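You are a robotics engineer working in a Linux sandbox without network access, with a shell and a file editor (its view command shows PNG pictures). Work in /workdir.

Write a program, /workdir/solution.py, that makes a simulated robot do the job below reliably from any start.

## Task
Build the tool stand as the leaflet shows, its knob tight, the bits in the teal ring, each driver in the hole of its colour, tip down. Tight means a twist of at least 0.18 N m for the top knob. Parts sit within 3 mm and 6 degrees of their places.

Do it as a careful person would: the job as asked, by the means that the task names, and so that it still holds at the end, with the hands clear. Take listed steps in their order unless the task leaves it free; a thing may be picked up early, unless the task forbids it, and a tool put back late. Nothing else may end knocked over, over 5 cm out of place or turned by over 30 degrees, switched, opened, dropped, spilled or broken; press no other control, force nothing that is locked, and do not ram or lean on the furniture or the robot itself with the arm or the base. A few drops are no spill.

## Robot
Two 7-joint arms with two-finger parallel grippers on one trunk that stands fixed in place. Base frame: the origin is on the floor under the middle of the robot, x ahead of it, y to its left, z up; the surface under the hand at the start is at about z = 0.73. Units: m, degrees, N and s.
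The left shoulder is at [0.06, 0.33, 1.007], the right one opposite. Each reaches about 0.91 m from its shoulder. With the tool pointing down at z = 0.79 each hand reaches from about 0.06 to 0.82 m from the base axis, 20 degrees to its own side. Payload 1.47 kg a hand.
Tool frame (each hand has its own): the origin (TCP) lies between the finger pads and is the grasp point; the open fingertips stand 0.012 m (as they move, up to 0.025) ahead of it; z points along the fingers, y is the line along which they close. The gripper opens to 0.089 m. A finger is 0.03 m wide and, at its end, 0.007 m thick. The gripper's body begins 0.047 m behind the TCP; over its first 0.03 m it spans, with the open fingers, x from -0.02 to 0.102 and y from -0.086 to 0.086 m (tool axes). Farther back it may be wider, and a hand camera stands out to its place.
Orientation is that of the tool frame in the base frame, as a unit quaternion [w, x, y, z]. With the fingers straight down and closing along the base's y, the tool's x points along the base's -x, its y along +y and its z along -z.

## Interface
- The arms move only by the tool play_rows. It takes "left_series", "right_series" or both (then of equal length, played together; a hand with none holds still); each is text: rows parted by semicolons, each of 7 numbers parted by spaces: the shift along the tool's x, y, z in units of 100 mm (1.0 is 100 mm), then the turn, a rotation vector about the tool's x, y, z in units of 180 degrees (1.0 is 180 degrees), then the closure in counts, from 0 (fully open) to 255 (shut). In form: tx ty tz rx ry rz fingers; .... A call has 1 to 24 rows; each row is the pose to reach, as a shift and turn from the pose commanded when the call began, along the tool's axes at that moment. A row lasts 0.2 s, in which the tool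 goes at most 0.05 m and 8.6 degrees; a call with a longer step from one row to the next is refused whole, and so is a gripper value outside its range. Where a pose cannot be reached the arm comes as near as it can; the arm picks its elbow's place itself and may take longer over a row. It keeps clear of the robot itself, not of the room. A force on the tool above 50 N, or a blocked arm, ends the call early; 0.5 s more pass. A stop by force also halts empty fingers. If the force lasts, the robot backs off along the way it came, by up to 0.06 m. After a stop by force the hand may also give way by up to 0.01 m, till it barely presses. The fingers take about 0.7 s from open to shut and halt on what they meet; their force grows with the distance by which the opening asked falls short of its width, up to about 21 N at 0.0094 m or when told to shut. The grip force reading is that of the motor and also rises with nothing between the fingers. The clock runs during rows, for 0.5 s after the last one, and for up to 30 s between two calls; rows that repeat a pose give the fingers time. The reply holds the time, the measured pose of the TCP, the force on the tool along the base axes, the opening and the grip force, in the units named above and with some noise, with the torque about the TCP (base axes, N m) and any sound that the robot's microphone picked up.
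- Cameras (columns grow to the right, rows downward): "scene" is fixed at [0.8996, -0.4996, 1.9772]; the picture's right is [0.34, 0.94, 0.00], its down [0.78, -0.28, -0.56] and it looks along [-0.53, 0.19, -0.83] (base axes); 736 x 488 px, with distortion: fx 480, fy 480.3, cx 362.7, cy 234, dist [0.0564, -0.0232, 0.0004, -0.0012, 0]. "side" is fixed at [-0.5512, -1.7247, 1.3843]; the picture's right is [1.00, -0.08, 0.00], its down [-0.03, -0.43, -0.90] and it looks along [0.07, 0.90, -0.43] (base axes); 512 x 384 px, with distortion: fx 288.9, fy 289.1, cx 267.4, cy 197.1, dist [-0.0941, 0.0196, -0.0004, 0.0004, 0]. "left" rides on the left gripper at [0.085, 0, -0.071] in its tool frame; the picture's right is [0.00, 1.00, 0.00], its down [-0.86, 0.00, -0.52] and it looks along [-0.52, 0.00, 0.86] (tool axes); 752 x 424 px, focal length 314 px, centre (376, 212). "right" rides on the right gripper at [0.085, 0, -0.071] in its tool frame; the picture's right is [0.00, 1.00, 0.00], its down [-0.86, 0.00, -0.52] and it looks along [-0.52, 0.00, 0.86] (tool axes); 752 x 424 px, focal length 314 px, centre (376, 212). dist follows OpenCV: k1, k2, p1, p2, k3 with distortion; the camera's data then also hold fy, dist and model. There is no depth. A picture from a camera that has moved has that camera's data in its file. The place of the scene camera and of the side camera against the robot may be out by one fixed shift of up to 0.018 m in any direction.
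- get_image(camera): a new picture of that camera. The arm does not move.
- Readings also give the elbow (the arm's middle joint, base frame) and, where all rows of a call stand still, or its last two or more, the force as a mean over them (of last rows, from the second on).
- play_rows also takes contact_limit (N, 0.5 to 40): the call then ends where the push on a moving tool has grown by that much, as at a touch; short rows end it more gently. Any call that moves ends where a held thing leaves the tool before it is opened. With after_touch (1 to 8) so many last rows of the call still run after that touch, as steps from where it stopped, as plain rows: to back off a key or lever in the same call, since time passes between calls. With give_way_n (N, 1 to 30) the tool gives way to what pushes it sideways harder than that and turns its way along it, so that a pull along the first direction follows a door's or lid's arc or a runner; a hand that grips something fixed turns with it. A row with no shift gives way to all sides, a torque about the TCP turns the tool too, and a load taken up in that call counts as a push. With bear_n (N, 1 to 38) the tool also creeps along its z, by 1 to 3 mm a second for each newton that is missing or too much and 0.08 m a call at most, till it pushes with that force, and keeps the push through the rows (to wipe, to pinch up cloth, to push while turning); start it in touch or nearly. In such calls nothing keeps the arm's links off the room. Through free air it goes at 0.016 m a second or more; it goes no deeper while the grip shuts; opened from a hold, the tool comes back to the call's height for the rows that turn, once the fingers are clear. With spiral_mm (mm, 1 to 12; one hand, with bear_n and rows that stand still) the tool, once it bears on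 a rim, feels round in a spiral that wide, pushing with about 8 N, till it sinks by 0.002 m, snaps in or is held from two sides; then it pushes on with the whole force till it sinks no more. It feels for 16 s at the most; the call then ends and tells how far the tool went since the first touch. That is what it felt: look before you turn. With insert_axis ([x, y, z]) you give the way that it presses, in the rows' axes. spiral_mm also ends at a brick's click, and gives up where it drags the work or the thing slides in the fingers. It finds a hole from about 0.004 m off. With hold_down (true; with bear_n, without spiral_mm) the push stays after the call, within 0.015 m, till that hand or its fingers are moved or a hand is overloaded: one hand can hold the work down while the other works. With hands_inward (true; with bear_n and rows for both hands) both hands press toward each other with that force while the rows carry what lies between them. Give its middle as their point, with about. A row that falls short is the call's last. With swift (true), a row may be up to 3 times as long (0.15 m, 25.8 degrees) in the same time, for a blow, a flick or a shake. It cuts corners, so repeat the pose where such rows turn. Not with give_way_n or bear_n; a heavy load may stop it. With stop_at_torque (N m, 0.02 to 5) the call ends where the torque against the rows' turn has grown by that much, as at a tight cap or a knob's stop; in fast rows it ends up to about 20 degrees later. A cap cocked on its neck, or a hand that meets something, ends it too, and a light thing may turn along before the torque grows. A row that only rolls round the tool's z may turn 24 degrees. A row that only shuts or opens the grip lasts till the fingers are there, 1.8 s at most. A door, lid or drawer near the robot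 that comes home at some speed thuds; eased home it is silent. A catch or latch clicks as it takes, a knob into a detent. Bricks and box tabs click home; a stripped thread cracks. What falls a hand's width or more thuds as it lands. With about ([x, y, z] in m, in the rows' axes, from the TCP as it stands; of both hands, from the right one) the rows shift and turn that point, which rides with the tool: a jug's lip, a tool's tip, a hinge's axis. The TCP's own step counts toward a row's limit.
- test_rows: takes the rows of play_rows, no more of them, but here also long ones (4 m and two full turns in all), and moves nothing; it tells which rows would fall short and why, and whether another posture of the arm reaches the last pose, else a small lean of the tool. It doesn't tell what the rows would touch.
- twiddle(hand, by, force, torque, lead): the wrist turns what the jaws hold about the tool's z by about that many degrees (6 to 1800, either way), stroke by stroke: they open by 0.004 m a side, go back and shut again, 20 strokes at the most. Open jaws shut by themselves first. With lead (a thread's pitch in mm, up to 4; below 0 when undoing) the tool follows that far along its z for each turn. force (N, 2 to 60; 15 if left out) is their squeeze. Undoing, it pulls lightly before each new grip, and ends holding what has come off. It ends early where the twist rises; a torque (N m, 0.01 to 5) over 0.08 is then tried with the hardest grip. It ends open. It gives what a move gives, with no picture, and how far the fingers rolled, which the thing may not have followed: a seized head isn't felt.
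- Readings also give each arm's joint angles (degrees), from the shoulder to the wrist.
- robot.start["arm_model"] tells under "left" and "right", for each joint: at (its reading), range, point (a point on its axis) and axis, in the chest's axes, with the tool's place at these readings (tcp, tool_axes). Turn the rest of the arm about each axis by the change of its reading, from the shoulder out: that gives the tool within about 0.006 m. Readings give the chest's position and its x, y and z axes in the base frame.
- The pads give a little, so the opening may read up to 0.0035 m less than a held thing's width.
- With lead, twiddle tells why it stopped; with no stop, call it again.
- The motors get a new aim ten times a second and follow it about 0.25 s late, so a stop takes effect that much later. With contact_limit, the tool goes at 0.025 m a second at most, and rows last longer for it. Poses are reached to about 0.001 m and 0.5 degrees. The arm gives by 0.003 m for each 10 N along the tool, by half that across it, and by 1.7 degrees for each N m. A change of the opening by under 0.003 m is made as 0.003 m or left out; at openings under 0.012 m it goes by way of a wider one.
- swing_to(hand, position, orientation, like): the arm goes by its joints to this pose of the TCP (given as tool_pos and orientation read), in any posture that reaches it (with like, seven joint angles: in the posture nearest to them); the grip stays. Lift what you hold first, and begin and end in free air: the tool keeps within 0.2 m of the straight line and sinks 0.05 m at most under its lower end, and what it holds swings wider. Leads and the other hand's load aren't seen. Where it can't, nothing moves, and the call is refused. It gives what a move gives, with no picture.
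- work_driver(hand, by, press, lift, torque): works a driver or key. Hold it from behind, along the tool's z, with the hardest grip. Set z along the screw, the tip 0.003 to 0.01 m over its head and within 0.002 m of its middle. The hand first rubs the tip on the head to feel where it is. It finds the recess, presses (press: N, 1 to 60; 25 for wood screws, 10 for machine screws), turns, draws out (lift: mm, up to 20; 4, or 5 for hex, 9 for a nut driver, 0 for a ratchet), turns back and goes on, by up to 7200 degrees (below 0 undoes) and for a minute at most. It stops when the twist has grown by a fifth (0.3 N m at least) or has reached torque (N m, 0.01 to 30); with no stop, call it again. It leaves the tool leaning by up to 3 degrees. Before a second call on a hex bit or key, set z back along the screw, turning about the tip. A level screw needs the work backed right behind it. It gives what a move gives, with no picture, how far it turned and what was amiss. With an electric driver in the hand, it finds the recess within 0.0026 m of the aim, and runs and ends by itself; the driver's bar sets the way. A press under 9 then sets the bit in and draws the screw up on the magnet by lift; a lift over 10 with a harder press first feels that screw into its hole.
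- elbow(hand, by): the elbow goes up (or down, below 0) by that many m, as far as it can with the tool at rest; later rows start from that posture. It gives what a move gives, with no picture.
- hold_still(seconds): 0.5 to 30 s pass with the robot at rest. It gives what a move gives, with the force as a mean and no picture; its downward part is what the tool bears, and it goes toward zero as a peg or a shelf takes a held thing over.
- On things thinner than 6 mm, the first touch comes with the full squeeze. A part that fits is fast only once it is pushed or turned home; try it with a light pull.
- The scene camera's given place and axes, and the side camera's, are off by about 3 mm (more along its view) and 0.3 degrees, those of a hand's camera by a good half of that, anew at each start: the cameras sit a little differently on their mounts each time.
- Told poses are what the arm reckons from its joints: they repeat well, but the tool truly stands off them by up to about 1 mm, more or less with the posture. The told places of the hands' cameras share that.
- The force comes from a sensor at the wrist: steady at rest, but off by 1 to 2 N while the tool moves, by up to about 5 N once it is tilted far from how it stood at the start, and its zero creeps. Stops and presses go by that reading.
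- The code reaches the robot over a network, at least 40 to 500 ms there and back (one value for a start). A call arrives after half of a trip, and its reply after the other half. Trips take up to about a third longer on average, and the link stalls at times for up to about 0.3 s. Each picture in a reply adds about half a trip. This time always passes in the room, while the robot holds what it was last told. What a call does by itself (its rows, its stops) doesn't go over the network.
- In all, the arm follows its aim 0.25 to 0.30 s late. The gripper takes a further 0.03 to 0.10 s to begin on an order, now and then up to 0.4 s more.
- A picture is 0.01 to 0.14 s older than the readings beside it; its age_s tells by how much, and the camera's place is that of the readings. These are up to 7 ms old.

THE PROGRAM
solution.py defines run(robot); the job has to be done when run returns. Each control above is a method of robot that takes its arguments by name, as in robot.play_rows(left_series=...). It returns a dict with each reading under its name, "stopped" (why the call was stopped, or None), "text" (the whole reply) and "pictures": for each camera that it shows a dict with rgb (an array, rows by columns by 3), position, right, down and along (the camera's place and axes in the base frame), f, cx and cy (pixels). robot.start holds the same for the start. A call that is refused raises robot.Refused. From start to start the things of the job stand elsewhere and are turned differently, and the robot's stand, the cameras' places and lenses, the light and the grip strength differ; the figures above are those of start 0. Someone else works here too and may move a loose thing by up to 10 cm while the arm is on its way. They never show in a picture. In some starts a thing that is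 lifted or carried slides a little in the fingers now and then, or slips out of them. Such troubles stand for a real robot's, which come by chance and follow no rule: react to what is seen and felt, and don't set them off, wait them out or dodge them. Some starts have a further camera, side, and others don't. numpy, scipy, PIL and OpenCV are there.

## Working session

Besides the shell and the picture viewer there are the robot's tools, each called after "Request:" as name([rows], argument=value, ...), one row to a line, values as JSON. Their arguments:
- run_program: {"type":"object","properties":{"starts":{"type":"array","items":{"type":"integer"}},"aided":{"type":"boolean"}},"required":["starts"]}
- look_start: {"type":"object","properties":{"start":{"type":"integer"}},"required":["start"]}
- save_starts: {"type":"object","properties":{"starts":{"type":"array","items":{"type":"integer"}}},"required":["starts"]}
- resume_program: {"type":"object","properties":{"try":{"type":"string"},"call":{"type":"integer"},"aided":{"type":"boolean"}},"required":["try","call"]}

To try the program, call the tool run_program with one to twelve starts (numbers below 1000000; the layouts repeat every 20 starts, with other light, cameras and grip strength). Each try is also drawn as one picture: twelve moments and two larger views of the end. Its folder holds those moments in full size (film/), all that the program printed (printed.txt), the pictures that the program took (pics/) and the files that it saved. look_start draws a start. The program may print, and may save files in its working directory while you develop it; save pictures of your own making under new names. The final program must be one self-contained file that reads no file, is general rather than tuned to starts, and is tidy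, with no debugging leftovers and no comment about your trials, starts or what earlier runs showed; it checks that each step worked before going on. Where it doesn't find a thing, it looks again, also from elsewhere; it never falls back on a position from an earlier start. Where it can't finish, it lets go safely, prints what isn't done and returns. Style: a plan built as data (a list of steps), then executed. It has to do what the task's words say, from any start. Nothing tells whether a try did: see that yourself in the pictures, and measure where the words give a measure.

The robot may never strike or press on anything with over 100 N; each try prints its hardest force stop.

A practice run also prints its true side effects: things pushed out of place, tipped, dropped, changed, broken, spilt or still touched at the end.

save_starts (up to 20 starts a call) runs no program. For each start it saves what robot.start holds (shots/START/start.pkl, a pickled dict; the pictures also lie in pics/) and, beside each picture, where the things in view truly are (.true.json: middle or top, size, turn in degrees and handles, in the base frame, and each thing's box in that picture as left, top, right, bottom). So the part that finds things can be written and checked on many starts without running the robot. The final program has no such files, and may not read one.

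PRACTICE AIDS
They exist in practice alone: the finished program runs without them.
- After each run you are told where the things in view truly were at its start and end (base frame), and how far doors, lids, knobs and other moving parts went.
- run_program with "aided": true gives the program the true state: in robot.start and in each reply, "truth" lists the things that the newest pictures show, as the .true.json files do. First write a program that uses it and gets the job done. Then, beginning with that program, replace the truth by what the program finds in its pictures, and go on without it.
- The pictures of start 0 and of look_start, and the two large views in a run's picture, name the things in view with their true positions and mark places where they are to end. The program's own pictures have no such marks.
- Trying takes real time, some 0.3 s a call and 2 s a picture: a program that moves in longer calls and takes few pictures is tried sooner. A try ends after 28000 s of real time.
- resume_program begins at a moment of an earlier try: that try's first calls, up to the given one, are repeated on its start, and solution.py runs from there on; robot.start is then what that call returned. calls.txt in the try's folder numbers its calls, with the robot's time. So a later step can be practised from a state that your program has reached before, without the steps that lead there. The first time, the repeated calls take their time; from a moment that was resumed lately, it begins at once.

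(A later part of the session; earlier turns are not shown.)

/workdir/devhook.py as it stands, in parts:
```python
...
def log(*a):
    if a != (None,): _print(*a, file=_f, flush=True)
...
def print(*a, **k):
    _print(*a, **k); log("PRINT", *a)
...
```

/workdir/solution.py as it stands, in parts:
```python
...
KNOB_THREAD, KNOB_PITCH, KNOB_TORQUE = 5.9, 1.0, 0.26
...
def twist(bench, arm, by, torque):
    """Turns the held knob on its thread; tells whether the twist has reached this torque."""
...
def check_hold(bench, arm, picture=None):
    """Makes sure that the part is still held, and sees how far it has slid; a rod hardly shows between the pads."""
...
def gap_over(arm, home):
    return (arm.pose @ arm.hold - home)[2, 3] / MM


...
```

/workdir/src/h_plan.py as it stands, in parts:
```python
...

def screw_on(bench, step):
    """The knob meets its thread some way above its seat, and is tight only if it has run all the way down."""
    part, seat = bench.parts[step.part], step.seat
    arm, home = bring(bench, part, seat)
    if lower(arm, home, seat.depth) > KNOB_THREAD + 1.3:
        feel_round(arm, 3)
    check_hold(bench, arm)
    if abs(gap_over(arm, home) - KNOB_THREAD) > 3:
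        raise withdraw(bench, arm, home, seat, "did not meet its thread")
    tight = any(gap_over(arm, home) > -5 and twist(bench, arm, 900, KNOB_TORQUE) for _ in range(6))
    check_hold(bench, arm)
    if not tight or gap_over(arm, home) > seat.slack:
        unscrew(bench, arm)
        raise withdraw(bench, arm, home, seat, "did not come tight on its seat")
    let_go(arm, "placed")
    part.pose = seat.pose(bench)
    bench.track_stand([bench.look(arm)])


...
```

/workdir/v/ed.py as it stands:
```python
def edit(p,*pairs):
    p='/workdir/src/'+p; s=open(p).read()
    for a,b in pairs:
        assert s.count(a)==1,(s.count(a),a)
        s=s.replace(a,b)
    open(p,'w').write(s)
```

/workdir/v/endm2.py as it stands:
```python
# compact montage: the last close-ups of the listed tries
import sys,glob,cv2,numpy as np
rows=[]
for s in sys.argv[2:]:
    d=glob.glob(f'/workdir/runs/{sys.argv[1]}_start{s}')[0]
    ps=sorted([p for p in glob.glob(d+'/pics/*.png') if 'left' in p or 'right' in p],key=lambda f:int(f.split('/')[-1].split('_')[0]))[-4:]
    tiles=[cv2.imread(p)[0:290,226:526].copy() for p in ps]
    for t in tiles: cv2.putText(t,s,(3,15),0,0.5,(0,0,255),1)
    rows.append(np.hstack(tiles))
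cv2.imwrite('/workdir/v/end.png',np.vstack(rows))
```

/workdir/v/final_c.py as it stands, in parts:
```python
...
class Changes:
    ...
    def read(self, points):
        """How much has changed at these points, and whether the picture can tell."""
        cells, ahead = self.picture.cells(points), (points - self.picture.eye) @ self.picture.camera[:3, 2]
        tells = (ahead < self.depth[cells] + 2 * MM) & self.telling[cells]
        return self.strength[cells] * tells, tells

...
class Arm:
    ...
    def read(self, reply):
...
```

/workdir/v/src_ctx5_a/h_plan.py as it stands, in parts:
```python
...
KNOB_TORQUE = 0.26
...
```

```bash
cd /workdir && grep -n "def check_hold" -A32 src/*.py | cut -d- -f3- ; grep -n "def gap_over" -A8 src/*.py | cut -d- -f3-; grep -n "def twist" -A28 src/*.py | cut -d- -f3-;  grep -n "def unscrew" -A18 src/*.py | cut -d- -f3-; grep -n "^class Seat" -A22 src/*.py | cut -d- -f3-; grep -n KNOB_ src/*.py; tail -n 45 runs/043_start88/log.txt | cut -c1-220
```

```text
src/g_skills.py:277:def check_hold(bench, arm, picture=None):
    """Makes sure that the part is still held, and sees how far it has slid; a rod hardly shows between the pads."""
    part = arm.load
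    if not arm.still_holds:
        raise Mishap(f"the {part.name} slipped out of the fingers")
    if not part.kind.is_rod:
        picture, doubt = picture or bench.look(arm), (3, 1, 3, 2, 3, 2) if part.kind.keyed else (3, 0.2, 3, 0.3, 3, 0.01)
        found = fit_about(picture.tool @ shift(z=0.015), [Body(part.shape, picture.tool @ arm.hold)], [picture], doubt)
        if found.support > 0.5:
            arm.hold = inverse(picture.tool) @ found.pose @ picture.tool @ arm.hold


def meet(bench, giver, seat):
    """Holds the part out where the other hand can take it; returns that hand's grip and turn, or None."""
    kind, taker, options = giver.load.kind, bench.other(giver), []
    takings = useful_grips(bench, taker, kind, seat, bench.relief())
    for cost, grip, about in ways_to_receive(kind, giver.grip, giver.hold, takings):
        taken = giver.hold @ grip.grasp(about)
        for heading, tilt in itertools.product(range(0, 360, 15), range(-90, 91, 15)):
            given = tool_at(MEETING_PLACE, heading, tilt)
            tools = (giver, given), (taker, given @ taken), (taker, given @ taken @ shift(z=-0.1))
            awkward = sum(arm.strain(tool) + (slant_of(tool) / 45) ** 2 + 4 * arm.sense * tool[1, 2] for arm, tool in tools)
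            options.append((cost + awkward, given, given @ taken, grip, about))
    for cost, given, taken, grip, about in sorted(options, key=lambda option: option[0])[:20]:
        log("meeting", round(cost, 1), given[:3, 2], taken[:3, 2], about, grip)
        bench.make_way(giver)
        if cost < np.inf and giver.can_follow(bench.way_to(giver, given)):
            bench.fly(giver, given)
            if taker.can_follow(bench.way_to(taker, taken @ shift(z=-0.1)) + between(taken @ shift(z=-0.1), taken)):
                return grip, about
    return None


src/g_skills.py:483:def gap_over(arm, home):
    return (arm.pose @ arm.hold - home)[2, 3] / MM


def lower(arm, home, depth):
    """Lowers the held part until it bears; returns how far (mm) it stays above its seat, below 0 if it met nothing."""
    seated = home @ inverse(arm.hold)
    poses = between(arm.pose, raised(seated, (depth + 3) * MM), stride=3 * MM)
    poses += between(poses[-1], raised(seated, 3 * MM), stride=(1.5 if depth < 20 else 3) * MM)
src/g_skills.py:184:def twist(bench, arm, by, torque):
    """Turns the held knob on its thread; tells whether the twist has reached this torque."""
    reply = arm.read(bench.robot.twiddle(hand=arm.side, by=by, force=15, torque=torque, lead=np.copysign(KNOB_PITCH, by)))
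    log("twist", reply["stopped"])
    if not arm.still_holds:
        raise Mishap("the knob slipped out of the fingers")
    return "torque asked" in (reply["stopped"] or "")


def unscrew(bench, arm):
    """Turns the knob back until it follows a light pull; one that does not is left on its thread."""
    for _ in range(6):
        arm.open_to(0)
        start = arm.pose
        if not arm.move(raised(start, 5 * MM), stride=0.5 * MM, contact_limit=4):
            return
        arm.move(start)
        twist(bench, arm, -720, 2 * KNOB_TORQUE)
    let_go(arm, "lost")
    raise Mishap("the knob does not come off")


def ways_to_pinch(bench, bit):
    """The costs, arms, grips and pairs of turns with which a standing bit can be pinched from two sides, the best first."""
    relief, options = bench.relief(bit), []
    for grip in TIP_PINCHES:
        tools = {about: bit.pose @ grip.grasp(about) for about in range(0, 450, 5)}
        room = {about: grip.cost + relief.crowding(carry(tool, grip.hand(grip.gape))) for about, tool in tools.items()}
        for arm, first, apart in itertools.product(bench.arms, range(0, 360, 5), (50, 90)):
src/g_skills.py:193:def unscrew(bench, arm):
    """Turns the knob back until it follows a light pull; one that does not is left on its thread."""
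    for _ in range(6):
        arm.open_to(0)
        start = arm.pose
        if not arm.move(raised(start, 5 * MM), stride=0.5 * MM, contact_limit=4):
            return
        arm.move(start)
        twist(bench, arm, -720, 2 * KNOB_TORQUE)
    let_go(arm, "lost")
    raise Mishap("the knob does not come off")


def ways_to_pinch(bench, bit):
    """The costs, arms, grips and pairs of turns with which a standing bit can be pinched from two sides, the best first."""
    relief, options = bench.relief(bit), []
    for grip in TIP_PINCHES:
        tools = {about: bit.pose @ grip.grasp(about) for about in range(0, 450, 5)}
        room = {about: grip.cost + relief.crowding(carry(tool, grip.hand(grip.gape))) for about, tool in tools.items()}
src/g_skills.py:9:class Seat:
    """Where a part belongs: a place (mm) on a host, how far above it the part begins to go in, and how near is home."""
    host: str
    place: tuple
    depth: float
    slack: float = 2.5

    def pose(self, bench):
        return bench.parts[self.host].pose @ shift(*np.array(self.place) * MM)


def hold_of(kind, grip, about):
    """The part's pose in the tool's frame; a round part is taken to be turned as suits the tool."""
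    return inverse(grip.grasp(about * kind.keyed))


def ways_to_seat(bench, arm, kind, grip, hold, seat, relief):
    """The costs and turns at which a part so held can go into its seat, the best first."""
    hand, ways = grip.hand(grip.release), []
    for about in ([0] if kind.keyed else range(0, 360, 10)) if slant_of(hold) < kind.slant else []:
        tool = seat.pose(bench) @ turn(Z, about) @ inverse(hold)
        cost = arm.strain(tool) + arm.strain(raised(tool, seat.depth * MM + 0.02))
        if cost < np.inf:
src/b_parts.py:93:KNOB_THREAD, KNOB_PITCH, KNOB_TORQUE = 5.9, 1.0, 0.26
src/g_skills.py:186:    reply = arm.read(bench.robot.twiddle(hand=arm.side, by=by, force=15, torque=torque, lead=np.copysign(KNOB_PITCH, by)))
src/g_skills.py:201:        twist(bench, arm, -720, 2 * KNOB_TORQUE)
src/h_plan.py:31:    if lower(arm, home, seat.depth) > KNOB_THREAD + 1.3:
src/h_plan.py:34:    if abs(gap_over(arm, home) - KNOB_THREAD) > 3:
src/h_plan.py:36:    tight = any(gap_over(arm, home) > -5 and twist(bench, arm, 900, KNOB_TORQUE) for _ in range(6))
   #706 t1923 play19 r [0.5006, 0.0093, 0.8658] o0.004 F[-0.6, -0.9, 0.5] J[12, 25, 29, 104, -15, 54, -132] stopped in row 15 (right hand): CONTACT
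lower True [-0.42 -0.23 -0.22] [-0.6 -0.9  0.5] [ 0.12 -0.07  0.01]
   #707 t1924 play2 r [0.5007, 0.0093, 0.8658] o0.0128 F[-0.6, -1.0, 0.1] J[12, 26, 29, 104, -15, 55, -133] 
   #708 t1926 play5 r [0.5011, 0.0093, 0.9114] o0.0128 F[-0.5, -0.5, 0.1] J[11, 22, 31, 101, -13, 61, -134] 
== put bit 1 in the teal ring
   state s708
option 4.4 True right 340 Grip(width=4.5, height=np.float64(11.0), tilt=0, offset=9, depth=0, cost=1.0, roll=0, lean=0, spare=0) [ 0.02  0.04 24.  ]
   #711 t1931 play12 r [0.507, -0.2615, 0.7991] o0.0128 F[-0.4, -0.6, 0.2] J[-10, 13, 19, 132, -8, 35, -146] 
   #712 pic right 
  fit ['rack'] [ 0.6  0.3 -0.1 -0.   0.  -0. ] 0.94 296
   #713 t1933 play9 r [0.5068, -0.2602, 0.7684] o0.0128 F[-0.6, -0.7, -0.1] J[-9, 18, 18, 132, -11, 31, -143] 
   #714 t1934 play2 r [0.5068, -0.2602, 0.7686] o0.004 F[-0.7, -1.0, 0.1] J[-10, 18, 18, 132, -11, 31, -143] 
gripped 0.004 [-0.7 -1.   0.1]
   #715 t1936 play2 r [0.5076, -0.2602, 0.7893] o0.004 F[-0.8, -0.9, 0.1] J[-10, 15, 19, 132, -9, 34, -145] 
   #717 t1940 play15 r [0.521, -0.0254, 0.8845] o0.004 F[-0.5, -0.9, -0.4] J[20, 21, 15, 104, -6, 56, -23] 
   #718 pic right TRUE-held(tool) [15.7 27.2 17.1] tilt 0 mine 1 dyaw -51
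  fit ['base'] [-1.3 -0.5  0.2  0.   0.  -0. ] 0.73 511
  fit ['teal ring'] [-0.1 -0.   0.2  0.   0.   1.4] 0.57 174
   #719 t1944 play20 r [0.5204, -0.0253, 0.8666] o0.004 F[-0.7, -1.1, 0.6] J[20, 22, 15, 106, -7, 52, -23] stopped in row 17 (right hand): CONTACT
lower True [-0.15  0.44 -0.03] [-0.7 -1.1  0.6] [ 0.14 -0.06  0.01]
   #720 t1945 play2 r [0.5204, -0.0253, 0.8665] o0.0128 F[-0.5, -0.6, 0.1] J[20, 22, 15, 106, -7, 52, -24] 
   #721 t1947 play5 r [0.5204, -0.0252, 0.9115] o0.0128 F[-0.4, -1.0, 0.0] J[20, 19, 16, 103, -6, 59, -25] 
== see that the bits stand in the teal ring
   state s721
   #723 t1952 play20 r [0.5464, 0.0114, 0.9165] o0.0887 F[-1.3, -1.1, -0.7] J[8, 14, 27, 122, -43, 20, -129] 
   #724 pic right 
   #726 t1955 play10 r [0.5437, 0.0047, 0.9164] o0.0887 F[-1.1, -0.9, 0.2] J[29, 25, 20, 98, -45, 64, -71] 
   #727 pic right 
   #729 t1959 play15 r [0.5204, -0.008, 0.911] o0.0887 F[-0.5, -0.9, 0.5] J[28, 34, 11, 78, -7, 84, -1] 
   #730 pic right 
   #732 t1963 play13 r [0.5336, 0.0136, 0.9168] o0.0887 F[-0.1, -0.8, 0.1] J[22, 36, 5, 78, 26, 82, 58] 
   #733 pic right 
  fit ['base'] [ 1.   0.6 -0.2  0.   0.   0. ] 0.63 1751
INSPECT [724, 727, 730, 733]
    bit 1 15
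    bit 2 16
    bit 3 8
    bit 4 8
    bit 5 10
    bit 6 14
   #734 t1978 play3 l [0.3003, 0.4209, 1.0389] o0.0209 F[0.1, -0.3, 0.5] J[-8, -46, -9, 142, -6, 83, -138] 
   #735 t1984 play24 r [0.3214, -0.3774, 1.0274] o0.0887 F[-0.4, -0.8, -0.1] J[19, -48, -19, 143, -17, 82, -100] 
   #736 t1985 play4 r [0.2999, -0.42, 1.041] o0.0887 F[-0.6, -1.1, 0.0] J[22, -52, -27, 141, -21, 89, -120] 
   #737 t1986 swin1 r [0.2997, -0.4195, 1.0397] o0.0887 F[-0.5, -1.2, 0.0] J[-10, -45, -7, 142, -5, 83, -140] 
real 1816 cpu 417
```

```bash
cd /workdir && cat v/fin.py; python3 v/fin.py 043; diff <(cat v/final_c.py) <(python3 - <<'E'
import glob
s=''.join(open(f).read() for f in sorted(glob.glob('/workdir/src/[a-z]_*.py')))
print(''.join(l for l in s.splitlines(True) if not l.strip().startswith('log(')),end='')
E
)
```

```text
import pickle,glob,sys,numpy as np
for d in sorted(glob.glob('/workdir/runs/'+sys.argv[1]+'*')):
    ps=sorted(glob.glob(d+'/p[0-9]*.pkl'),key=lambda f:int(f.split('/p')[-1][:-4]))
    if not ps: continue
    seen={}
    for f in ps[-25:]:
        e=pickle.load(open(f,'rb'))
        for t in e['truth'] or []:
            c=np.array(t['centre'])
            k=next((k for k in seen if k[0]==t['name'] and np.linalg.norm(np.array(k[1])-c)<0.008),None)
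            if k: del seen[k]
            seen[(t['name'],tuple(c))]=t
    post=e['world']['base'][0][:3,3]
    def near(t): return np.linalg.norm(np.array(t['centre'])[:2]-post[:2])<0.07
    print(d.split('/')[-1],'bits',[(t['tilt'],round(t['centre'][2]*1000)) for t in seen.values() if 'spare' in t['name'] and near(t) and t['centre'][2]<0.853],'drv',[t['tilt'] for t in seen.values() if 'driver' in t['name'] and near(t) and t['centre'][2]<0.82])
043_start84 bits [(0, 846), (0, 846), (0, 846), (0, 846), (0, 846)] drv []
043_start85 bits [(90, 814), (0, 846), (0, 846), (0, 846), (0, 846), (0, 846), (0, 846)] drv []
043_start87 bits [(0, 846), (0, 846), (0, 846), (0, 846), (0, 846)] drv []
043_start88 bits [(90, 841), (0, 846), (0, 846), (0, 846), (0, 846), (0, 846)] drv []
043_start96 bits [(0, 846), (0, 846), (0, 846), (0, 846), (0, 846), (0, 846)] drv []
043_start98 bits [(0, 846), (0, 846), (0, 846), (0, 846)] drv []
2409c2409,2410
<     tight = any(gap_over(arm, home) > -4 and twist(bench, arm, 900, KNOB_TORQUE) for _ in range(6))
---
>     tight = any(gap_over(arm, home) > -5 and twist(bench, arm, 900, KNOB_TORQUE) for _ in range(6))
>     check_hold(bench, arm)
```

```bash
cd /workdir && grep -h "twid" -A2 runs/043_start8[4578]/log.txt | cut -c1-330 | head -50; cat devhook.py | head -80
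```

```text
   #152 t375 twid1 r [0.5341, -0.0382, 0.8849] o0.0395 F[0.7, 0.4, -0.2] J[32, 20, 0, 105, -2, 54, 44]  fingers rolled: 900.0 strokes: 6
twist None
   #153 t437 twid1 r [0.5339, -0.038, 0.8819] o0.0395 F[0.3, 0.5, -0.1] J[28, 21, 5, 105, -5, 54, 48]  fingers rolled: 900.0 strokes: 7
twist None
   #154 t466 twid1 r [0.5339, -0.0382, 0.8807] o0.0395 F[0.4, 0.4, -0.1] J[46, 22, -16, 104, 5, 54, 113] the twist at the wrist rose to the torque asked for fingers rolled: 269.0 strokes: 4
twist the twist at the wrist rose to the torque asked for
   #155 pic right 
--
   #129 t309 twid1 r [0.5395, -0.0893, 0.8848] o0.0403 F[0.4, 0.3, -0.2] J[24, 17, 4, 110, -3, 52, 29]  fingers rolled: 900.0 strokes: 6
twist None
   #130 t370 twid1 r [0.5395, -0.0894, 0.8811] o0.0403 F[0.2, 0.3, 0.0] J[21, 17, 7, 110, -5, 52, 31]  fingers rolled: 900.0 strokes: 7
twist None
   #131 t398 twid1 r [0.5392, -0.0892, 0.8797] o0.0395 F[0.1, 0.4, -0.4] J[28, 17, -1, 110, -2, 52, 92] the twist at the wrist rose to the torque asked for fingers rolled: 271.0 strokes: 4
twist the twist at the wrist rose to the torque asked for
   #132 pic right 
--
   #115 t259 twid1 r [0.5894, -0.0394, 0.886] o0.0396 F[0.3, 0.0, -0.2] J[33, 31, -6, 88, 2, 62, 58]  fingers rolled: 900.0 strokes: 6
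twist None
   #116 t321 twid1 r [0.5896, -0.0396, 0.884] o0.0396 F[0.5, 0.0, 0.1] J[30, 30, -1, 89, 0, 61, 60]  fingers rolled: 900.0 strokes: 7
twist None
   #117 t348 twid1 r [0.5893, -0.04, 0.8833] o0.0407 F[0.3, 0.0, 0.0] J[39, 31, -12, 89, 6, 62, 127] the twist at the wrist rose to the torque asked for fingers rolled: 262.0 strokes: 4
twist the twist at the wrist rose to the torque asked for
   #118 pic right 
--
   #122 t270 twid1 r [0.5393, 0.0105, 0.8847] o0.0403 F[0.0, 0.0, 0.0] J[39, 27, -3, 95, 0, 58, 56]  fingers rolled: 900.0 strokes: 6
twist None
   #123 t331 twid1 r [0.5398, 0.0105, 0.8809] o0.0403 F[-0.5, -0.1, 0.1] J[41, 27, -6, 95, 1, 57, 56]  fingers rolled: 900.0 strokes: 7
twist None
   #124 t357 twid1 r [0.54, 0.0098, 0.8802] o0.0403 F[-0.1, -0.3, -0.2] J[50, 29, -17, 94, 7, 59, 111] the twist at the wrist rose to the torque asked for fingers rolled: 261.0 strokes: 4
twist the twist at the wrist rose to the torque asked for
   #125 pic right 
--
   #129 t414 twid1 r [0.5395, 0.0107, 0.8836] o0.0396 F[-0.4, -0.3, -0.2] J[21, 29, 19, 94, -13, 60, -57]  fingers rolled: -720.0 strokes: 5
twist None
   #130 t415 play2 r [0.5395, 0.0107, 0.8836] o0.0265 F[-0.2, -0.2, 0.1] J[21, 29, 19, 94, -13, 60, -57] 
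--
   #133 t481 twid1 r [0.5396, 0.0111, 0.8865] o0.0396 F[-0.4, -0.2, -0.1] J[19, 28, 21, 94, -15, 60, -56]  fingers rolled: -720.0 strokes: 6
twist None
   #134 t483 play2 r [0.5396, 0.0111, 0.8866] o0.0265 F[-0.3, -0.1, 0.1] J[19, 28, 21, 94, -15, 60, -56] 
--
   #137 t534 twid1 r [0.539, 0.0102, 0.8931] o0.0265 F[-0.5, -0.3, -0.9] J[2, 33, 43, 94, -27, 63, -169] it has come off its thread and is still held fingers rolled: -660.0 strokes: 5
twist it has come off its thread and is still held
   #138 t535 play2 r [0.539, 0.0101, 0.893] o0.0265 F[-0.7, -0.5, -1.0] J[2, 33, 43, 94, -27, 63, -169] 
--
   #175 t678 twid1 r [0.5399, 0.0101, 0.8848] o0.0403 F[-0.7, -0.4, -0.2] J[34, 27, 2, 95, -2, 58, 58]  fingers rolled: 900.0 strokes: 6
twist None
   #176 t739 twid1 r [0.5394, 0.0102, 0.8819] o0.0403 F[-0.8, -0.7, -0.1] J[41, 27, -6, 95, 2, 58, 56]  fingers rolled: 900.0 strokes: 7
twist None
   #177 t774 twid1 r [0.5396, 0.0104, 0.8806] o0.0396 F[-0.5, -0.7, -0.2] J[51, 28, -18, 95, 9, 58, 118] the twist at the wrist rose to the torque asked for fingers rolled: 261.0 strokes: 5
twist the twist at the wrist rose to the torque asked for


# ================= development hook
import os as _os, pickle as _pk, time as _time, traceback as _tb
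SC = np.array([1e3] * 3 + [57.3] * 3)
np.set_printoptions(suppress=True, precision=2, linewidth=200)
_f = open("log.txt", "w")
def log(*a):
    if a != (None,): _print(*a, file=_f, flush=True)
_NAMES = {"teal ring": "bit ring", "knob": "top knob"}
class _Rec:
    def __init__(s, r):
        s.r, s.start, s.Refused, s.n, s.last, s.move = r, r.start, r.Refused, globals().get("OFFSET", 0), r.start, globals().get("OFFSET", 0)
        if "left" not in r.start.get("pictures", {}):
            s.start = dict(r.start, pictures={c: r.get_image(camera=c)["pictures"][c] for c in ("left", "right")}); s.n += 2
    def __getattr__(s, name):
        def call(**kw):
            s.n += 1
            try: rep = getattr(s.r, name)(**kw)
            except s.Refused as e:
                log(f"   #{s.n} REFUSED {name} {str(e)[:200]}"); raise
            if name == "get_image":
                c = kw["camera"]
                p = dict(rep["pictures"][c]); p["rgb"] = cv2.imencode(".png", p["rgb"])[1]
                a = _B[0].arms[c == "right"]
                _pk.dump({"pic": p, "opening": s.last.get(c + "_opening"), "mount": a.mount, "side": c,
                          "truth": rep.get("truth"), "world": {b.name: (b.pose, b.state) for b in _B[0].parts.values()},
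                          "colours": {b.name: b.colour for b in _B[0].parts.values()}, "hold": a.hold, "load": a.load and a.load.name}, open(f"p{s.n:03d}.pkl", "wb"))
                extra = ""
                for q in _B[0].parts.values():
                    if q.state == "lost" and q.slot is None and q.pose is not None:
                        extra += "".join(f" TRUE {t['centre']} tilt {t['tilt']}" for t in rep.get("truth") or [] if _NAMES.get(q.name, q.name) == t["name"])
                if a.load is not None and rep.get("truth"):
                    T = a.pose @ a.hold; mid = carry(T, (0, 0, a.load.kind.height / 2 * MM))
                    word = _NAMES.get(a.load.name, {"bit": "spare bit", "dri": "driver"}.get(a.load.name[:3], a.load.name))
                    ts = [t for t in rep["truth"] if word in t["name"]]
                    if ts:
                        t = min(ts, key=lambda t: np.linalg.norm(t["centre"] - mid)); d = (t["centre"] - mid) @ a.pose[:3, :3] / MM
                        extra = f"TRUE-held(tool) {d.round(1)} tilt {t['tilt']} mine {lean_of(T):.0f} dyaw {wrapped(t['yaw'] + 90 - yaw_of(T)):.0f}"
                for q in _B[0].in_state("lost", "loose"):
                    if q.kind.stout and rep.get("truth"):
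                        known = [b.middle for b in _B[0].bodies(q)]
                        for t in rep["truth"]:
                            if ("spare" if q.kind is BIT else "driver") in t["name"] and min(np.linalg.norm(k - t["centre"]) for k in known) > 0.006:
                                extra += f" TRUE {t['centre']} tilt {t['tilt']} yaw {t['yaw']}"
                log(f"   #{s.n} pic {c}", extra)
            elif name != "test_rows":
                s.last, s.move = rep, s.n
                h = kw.get("hand") or ("left" if "left_series" in kw else "right")
                extra = [l for l in rep["text"].split("\n") if not l.startswith(("time", "left_", "right_", "chest", "stopped")) and "joints allow" not in l]
                rows = kw.get(h + "_series", "").count(";") + 1
                stop = (rep["stopped"] or "").replace("the force on the tool changed by as much as was asked", "CONTACT").split("; the commanded")[0]
                log(f"   #{s.n} t{rep['time']:.0f} {name[:4]}{rows} {h[0]} {rep[h+'_tool_pos']} o{rep[h+'_opening']} F{rep[h+'_wrist_force']} J{[round(j) for j in rep[h+'_joint angles']]}", stop, *extra)
            else:
                if "fall short" in rep["text"]: log(f"   #{s.n} test", rep["text"][:200])
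            return rep
        return call
_B = []
def dump(bench):
    d = {"arms": [({k: v for k, v in vars(a).items() if k in ("mount", "closure", "bias", "hold")}, a.load and a.load.name, a.grip and vars(a.grip)) for a in bench.arms],
         "more": {b.name: {k: v for k, v in vars(b).items() if k not in ("shape", "kind", "tried")} for b in bench.parts.values()},
         "holes": bench.hole_colours, "leaflet": bench.leaflet.pose, "dir": _os.getcwd(),
         "stand_place": bench.stand_place, "records": {kind is BIT: ([(a.side, p) for a, p in r.views], {k: (p.source, p.number) for k, p in r.pictures.items()}, {q.name: p for q, p in r.poses.items()}) for kind, r in bench.records.items()}}
    _pk.dump(d, open(f"s{bench.robot.move:03d}.pkl", "wb")); log(f"   state s{bench.robot.move:03d}")
def restore(bench, f):
    d = _pk.load(open("/workdir/runs/" + f, "rb"))
    for n, v in d["more"].items():
        vars(getattr(bench, n) if n in ("base", "rack") else bench.parts[n]).update(v)
    for a, (v, load, seen) in zip(bench.arms, d["arms"]):
        vars(a).update(v); a.load = load and bench.parts[load]; a.grip = seen and Grip(**seen)
        a.read(bench.robot.start)
    bench.hole_colours = d["holes"]; bench.leaflet.pose = d.get("leaflet")
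    if bench.post is not None: bench.ground = ground_round(bench.post, bench.leaflet.pose if bench.leaflet.pose is not None else shift(*bench.post + 0.125 * X))
    bench.stand_place = d.get("stand_place")
    for isbit, (v, pics, poses) in d.get("records", {True: d["record"]} if d.get("record") else {}).items():
        P = {}
        for k, (src, n) in pics.items():
            src = src or f.split("/")[0]
            e = _pk.load(open(f"/workdir/runs/{src}/p{n:03d}.pkl", "rb"))
            P[k] = Picture(dict(e["pic"], rgb=cv2.imdecode(e["pic"]["rgb"], 1)), e["mount"], e["opening"]); P[k].source, P[k].number = src, n
```

```bash
cd /workdir && cp -r src v/src_ctx12_a && python3 - <<'E'
exec(open('v/ed.py').read())
edit('h_plan.py',('''    tight = any(gap_over(arm, home) > -5 and twist(bench, arm, 900, KNOB_TORQUE) for _ in range(6))
    check_hold(bench, arm)
    if not tight or gap_over(arm, home) > seat.slack:
''','''    if run_down(bench, arm, home) > seat.slack:
'''),('''def screw_on(bench, step):
''','''def run_down(bench, arm, home):
    """Turns the knob till it is tight; returns its gap (mm) over the seat, by the hand's height or by the turns made."""
    for turns in np.arange(0, 15, 2.5):
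        if gap_over(arm, home) > -5 and twist(bench, arm, 2.5 * 360, KNOB_TORQUE):
            return min(gap_over(arm, home), KNOB_THREAD - turns * KNOB_PITCH)
    return np.inf


def screw_on(bench, step):
'''))
E
python3 build.py final && python3 v/names.py; awk 'length>124' solution.py | wc -l; grep -n "def run_down" -A24 solution.py; cp solution.py v/final_d.py; python3 v/endm2.py 043 85 88 87
```

```text
undefined set()
unused set()
0
2400:def run_down(bench, arm, home):
2401-    """Turns the knob till it is tight; returns its gap (mm) over the seat, by the hand's height or by the turns made."""
2402-    for turns in np.arange(0, 15, 2.5):
2403-        if gap_over(arm, home) > -5 and twist(bench, arm, 2.5 * 360, KNOB_TORQUE):
2404-            return min(gap_over(arm, home), KNOB_THREAD - turns * KNOB_PITCH)
2405-    return np.inf
2406-
2407-
2408-def screw_on(bench, step):
2409-    """The knob meets its thread some way above its seat, and is tight only if it has run all the way down."""
2410-    part, seat = bench.parts[step.part], step.seat
2411-    arm, home = bring(bench, part, seat)
2412-    if lower(arm, home, seat.depth) > KNOB_THREAD + 1.3:
2413-        feel_round(arm, 3)
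2414-    check_hold(bench, arm)
2415-    if abs(gap_over(arm, home) - KNOB_THREAD) > 3:
2416-        raise withdraw(bench, arm, home, seat, "did not meet its thread")
2417-    if run_down(bench, arm, home) > seat.slack:
2418-        unscrew(bench, arm)
2419-        raise withdraw(bench, arm, home, seat, "did not come tight on its seat")
2420-    let_go(arm, "placed")
2421-    part.pose = seat.pose(bench)
2422-    bench.track_stand([bench.look(arm)])
2423-
2424-
```

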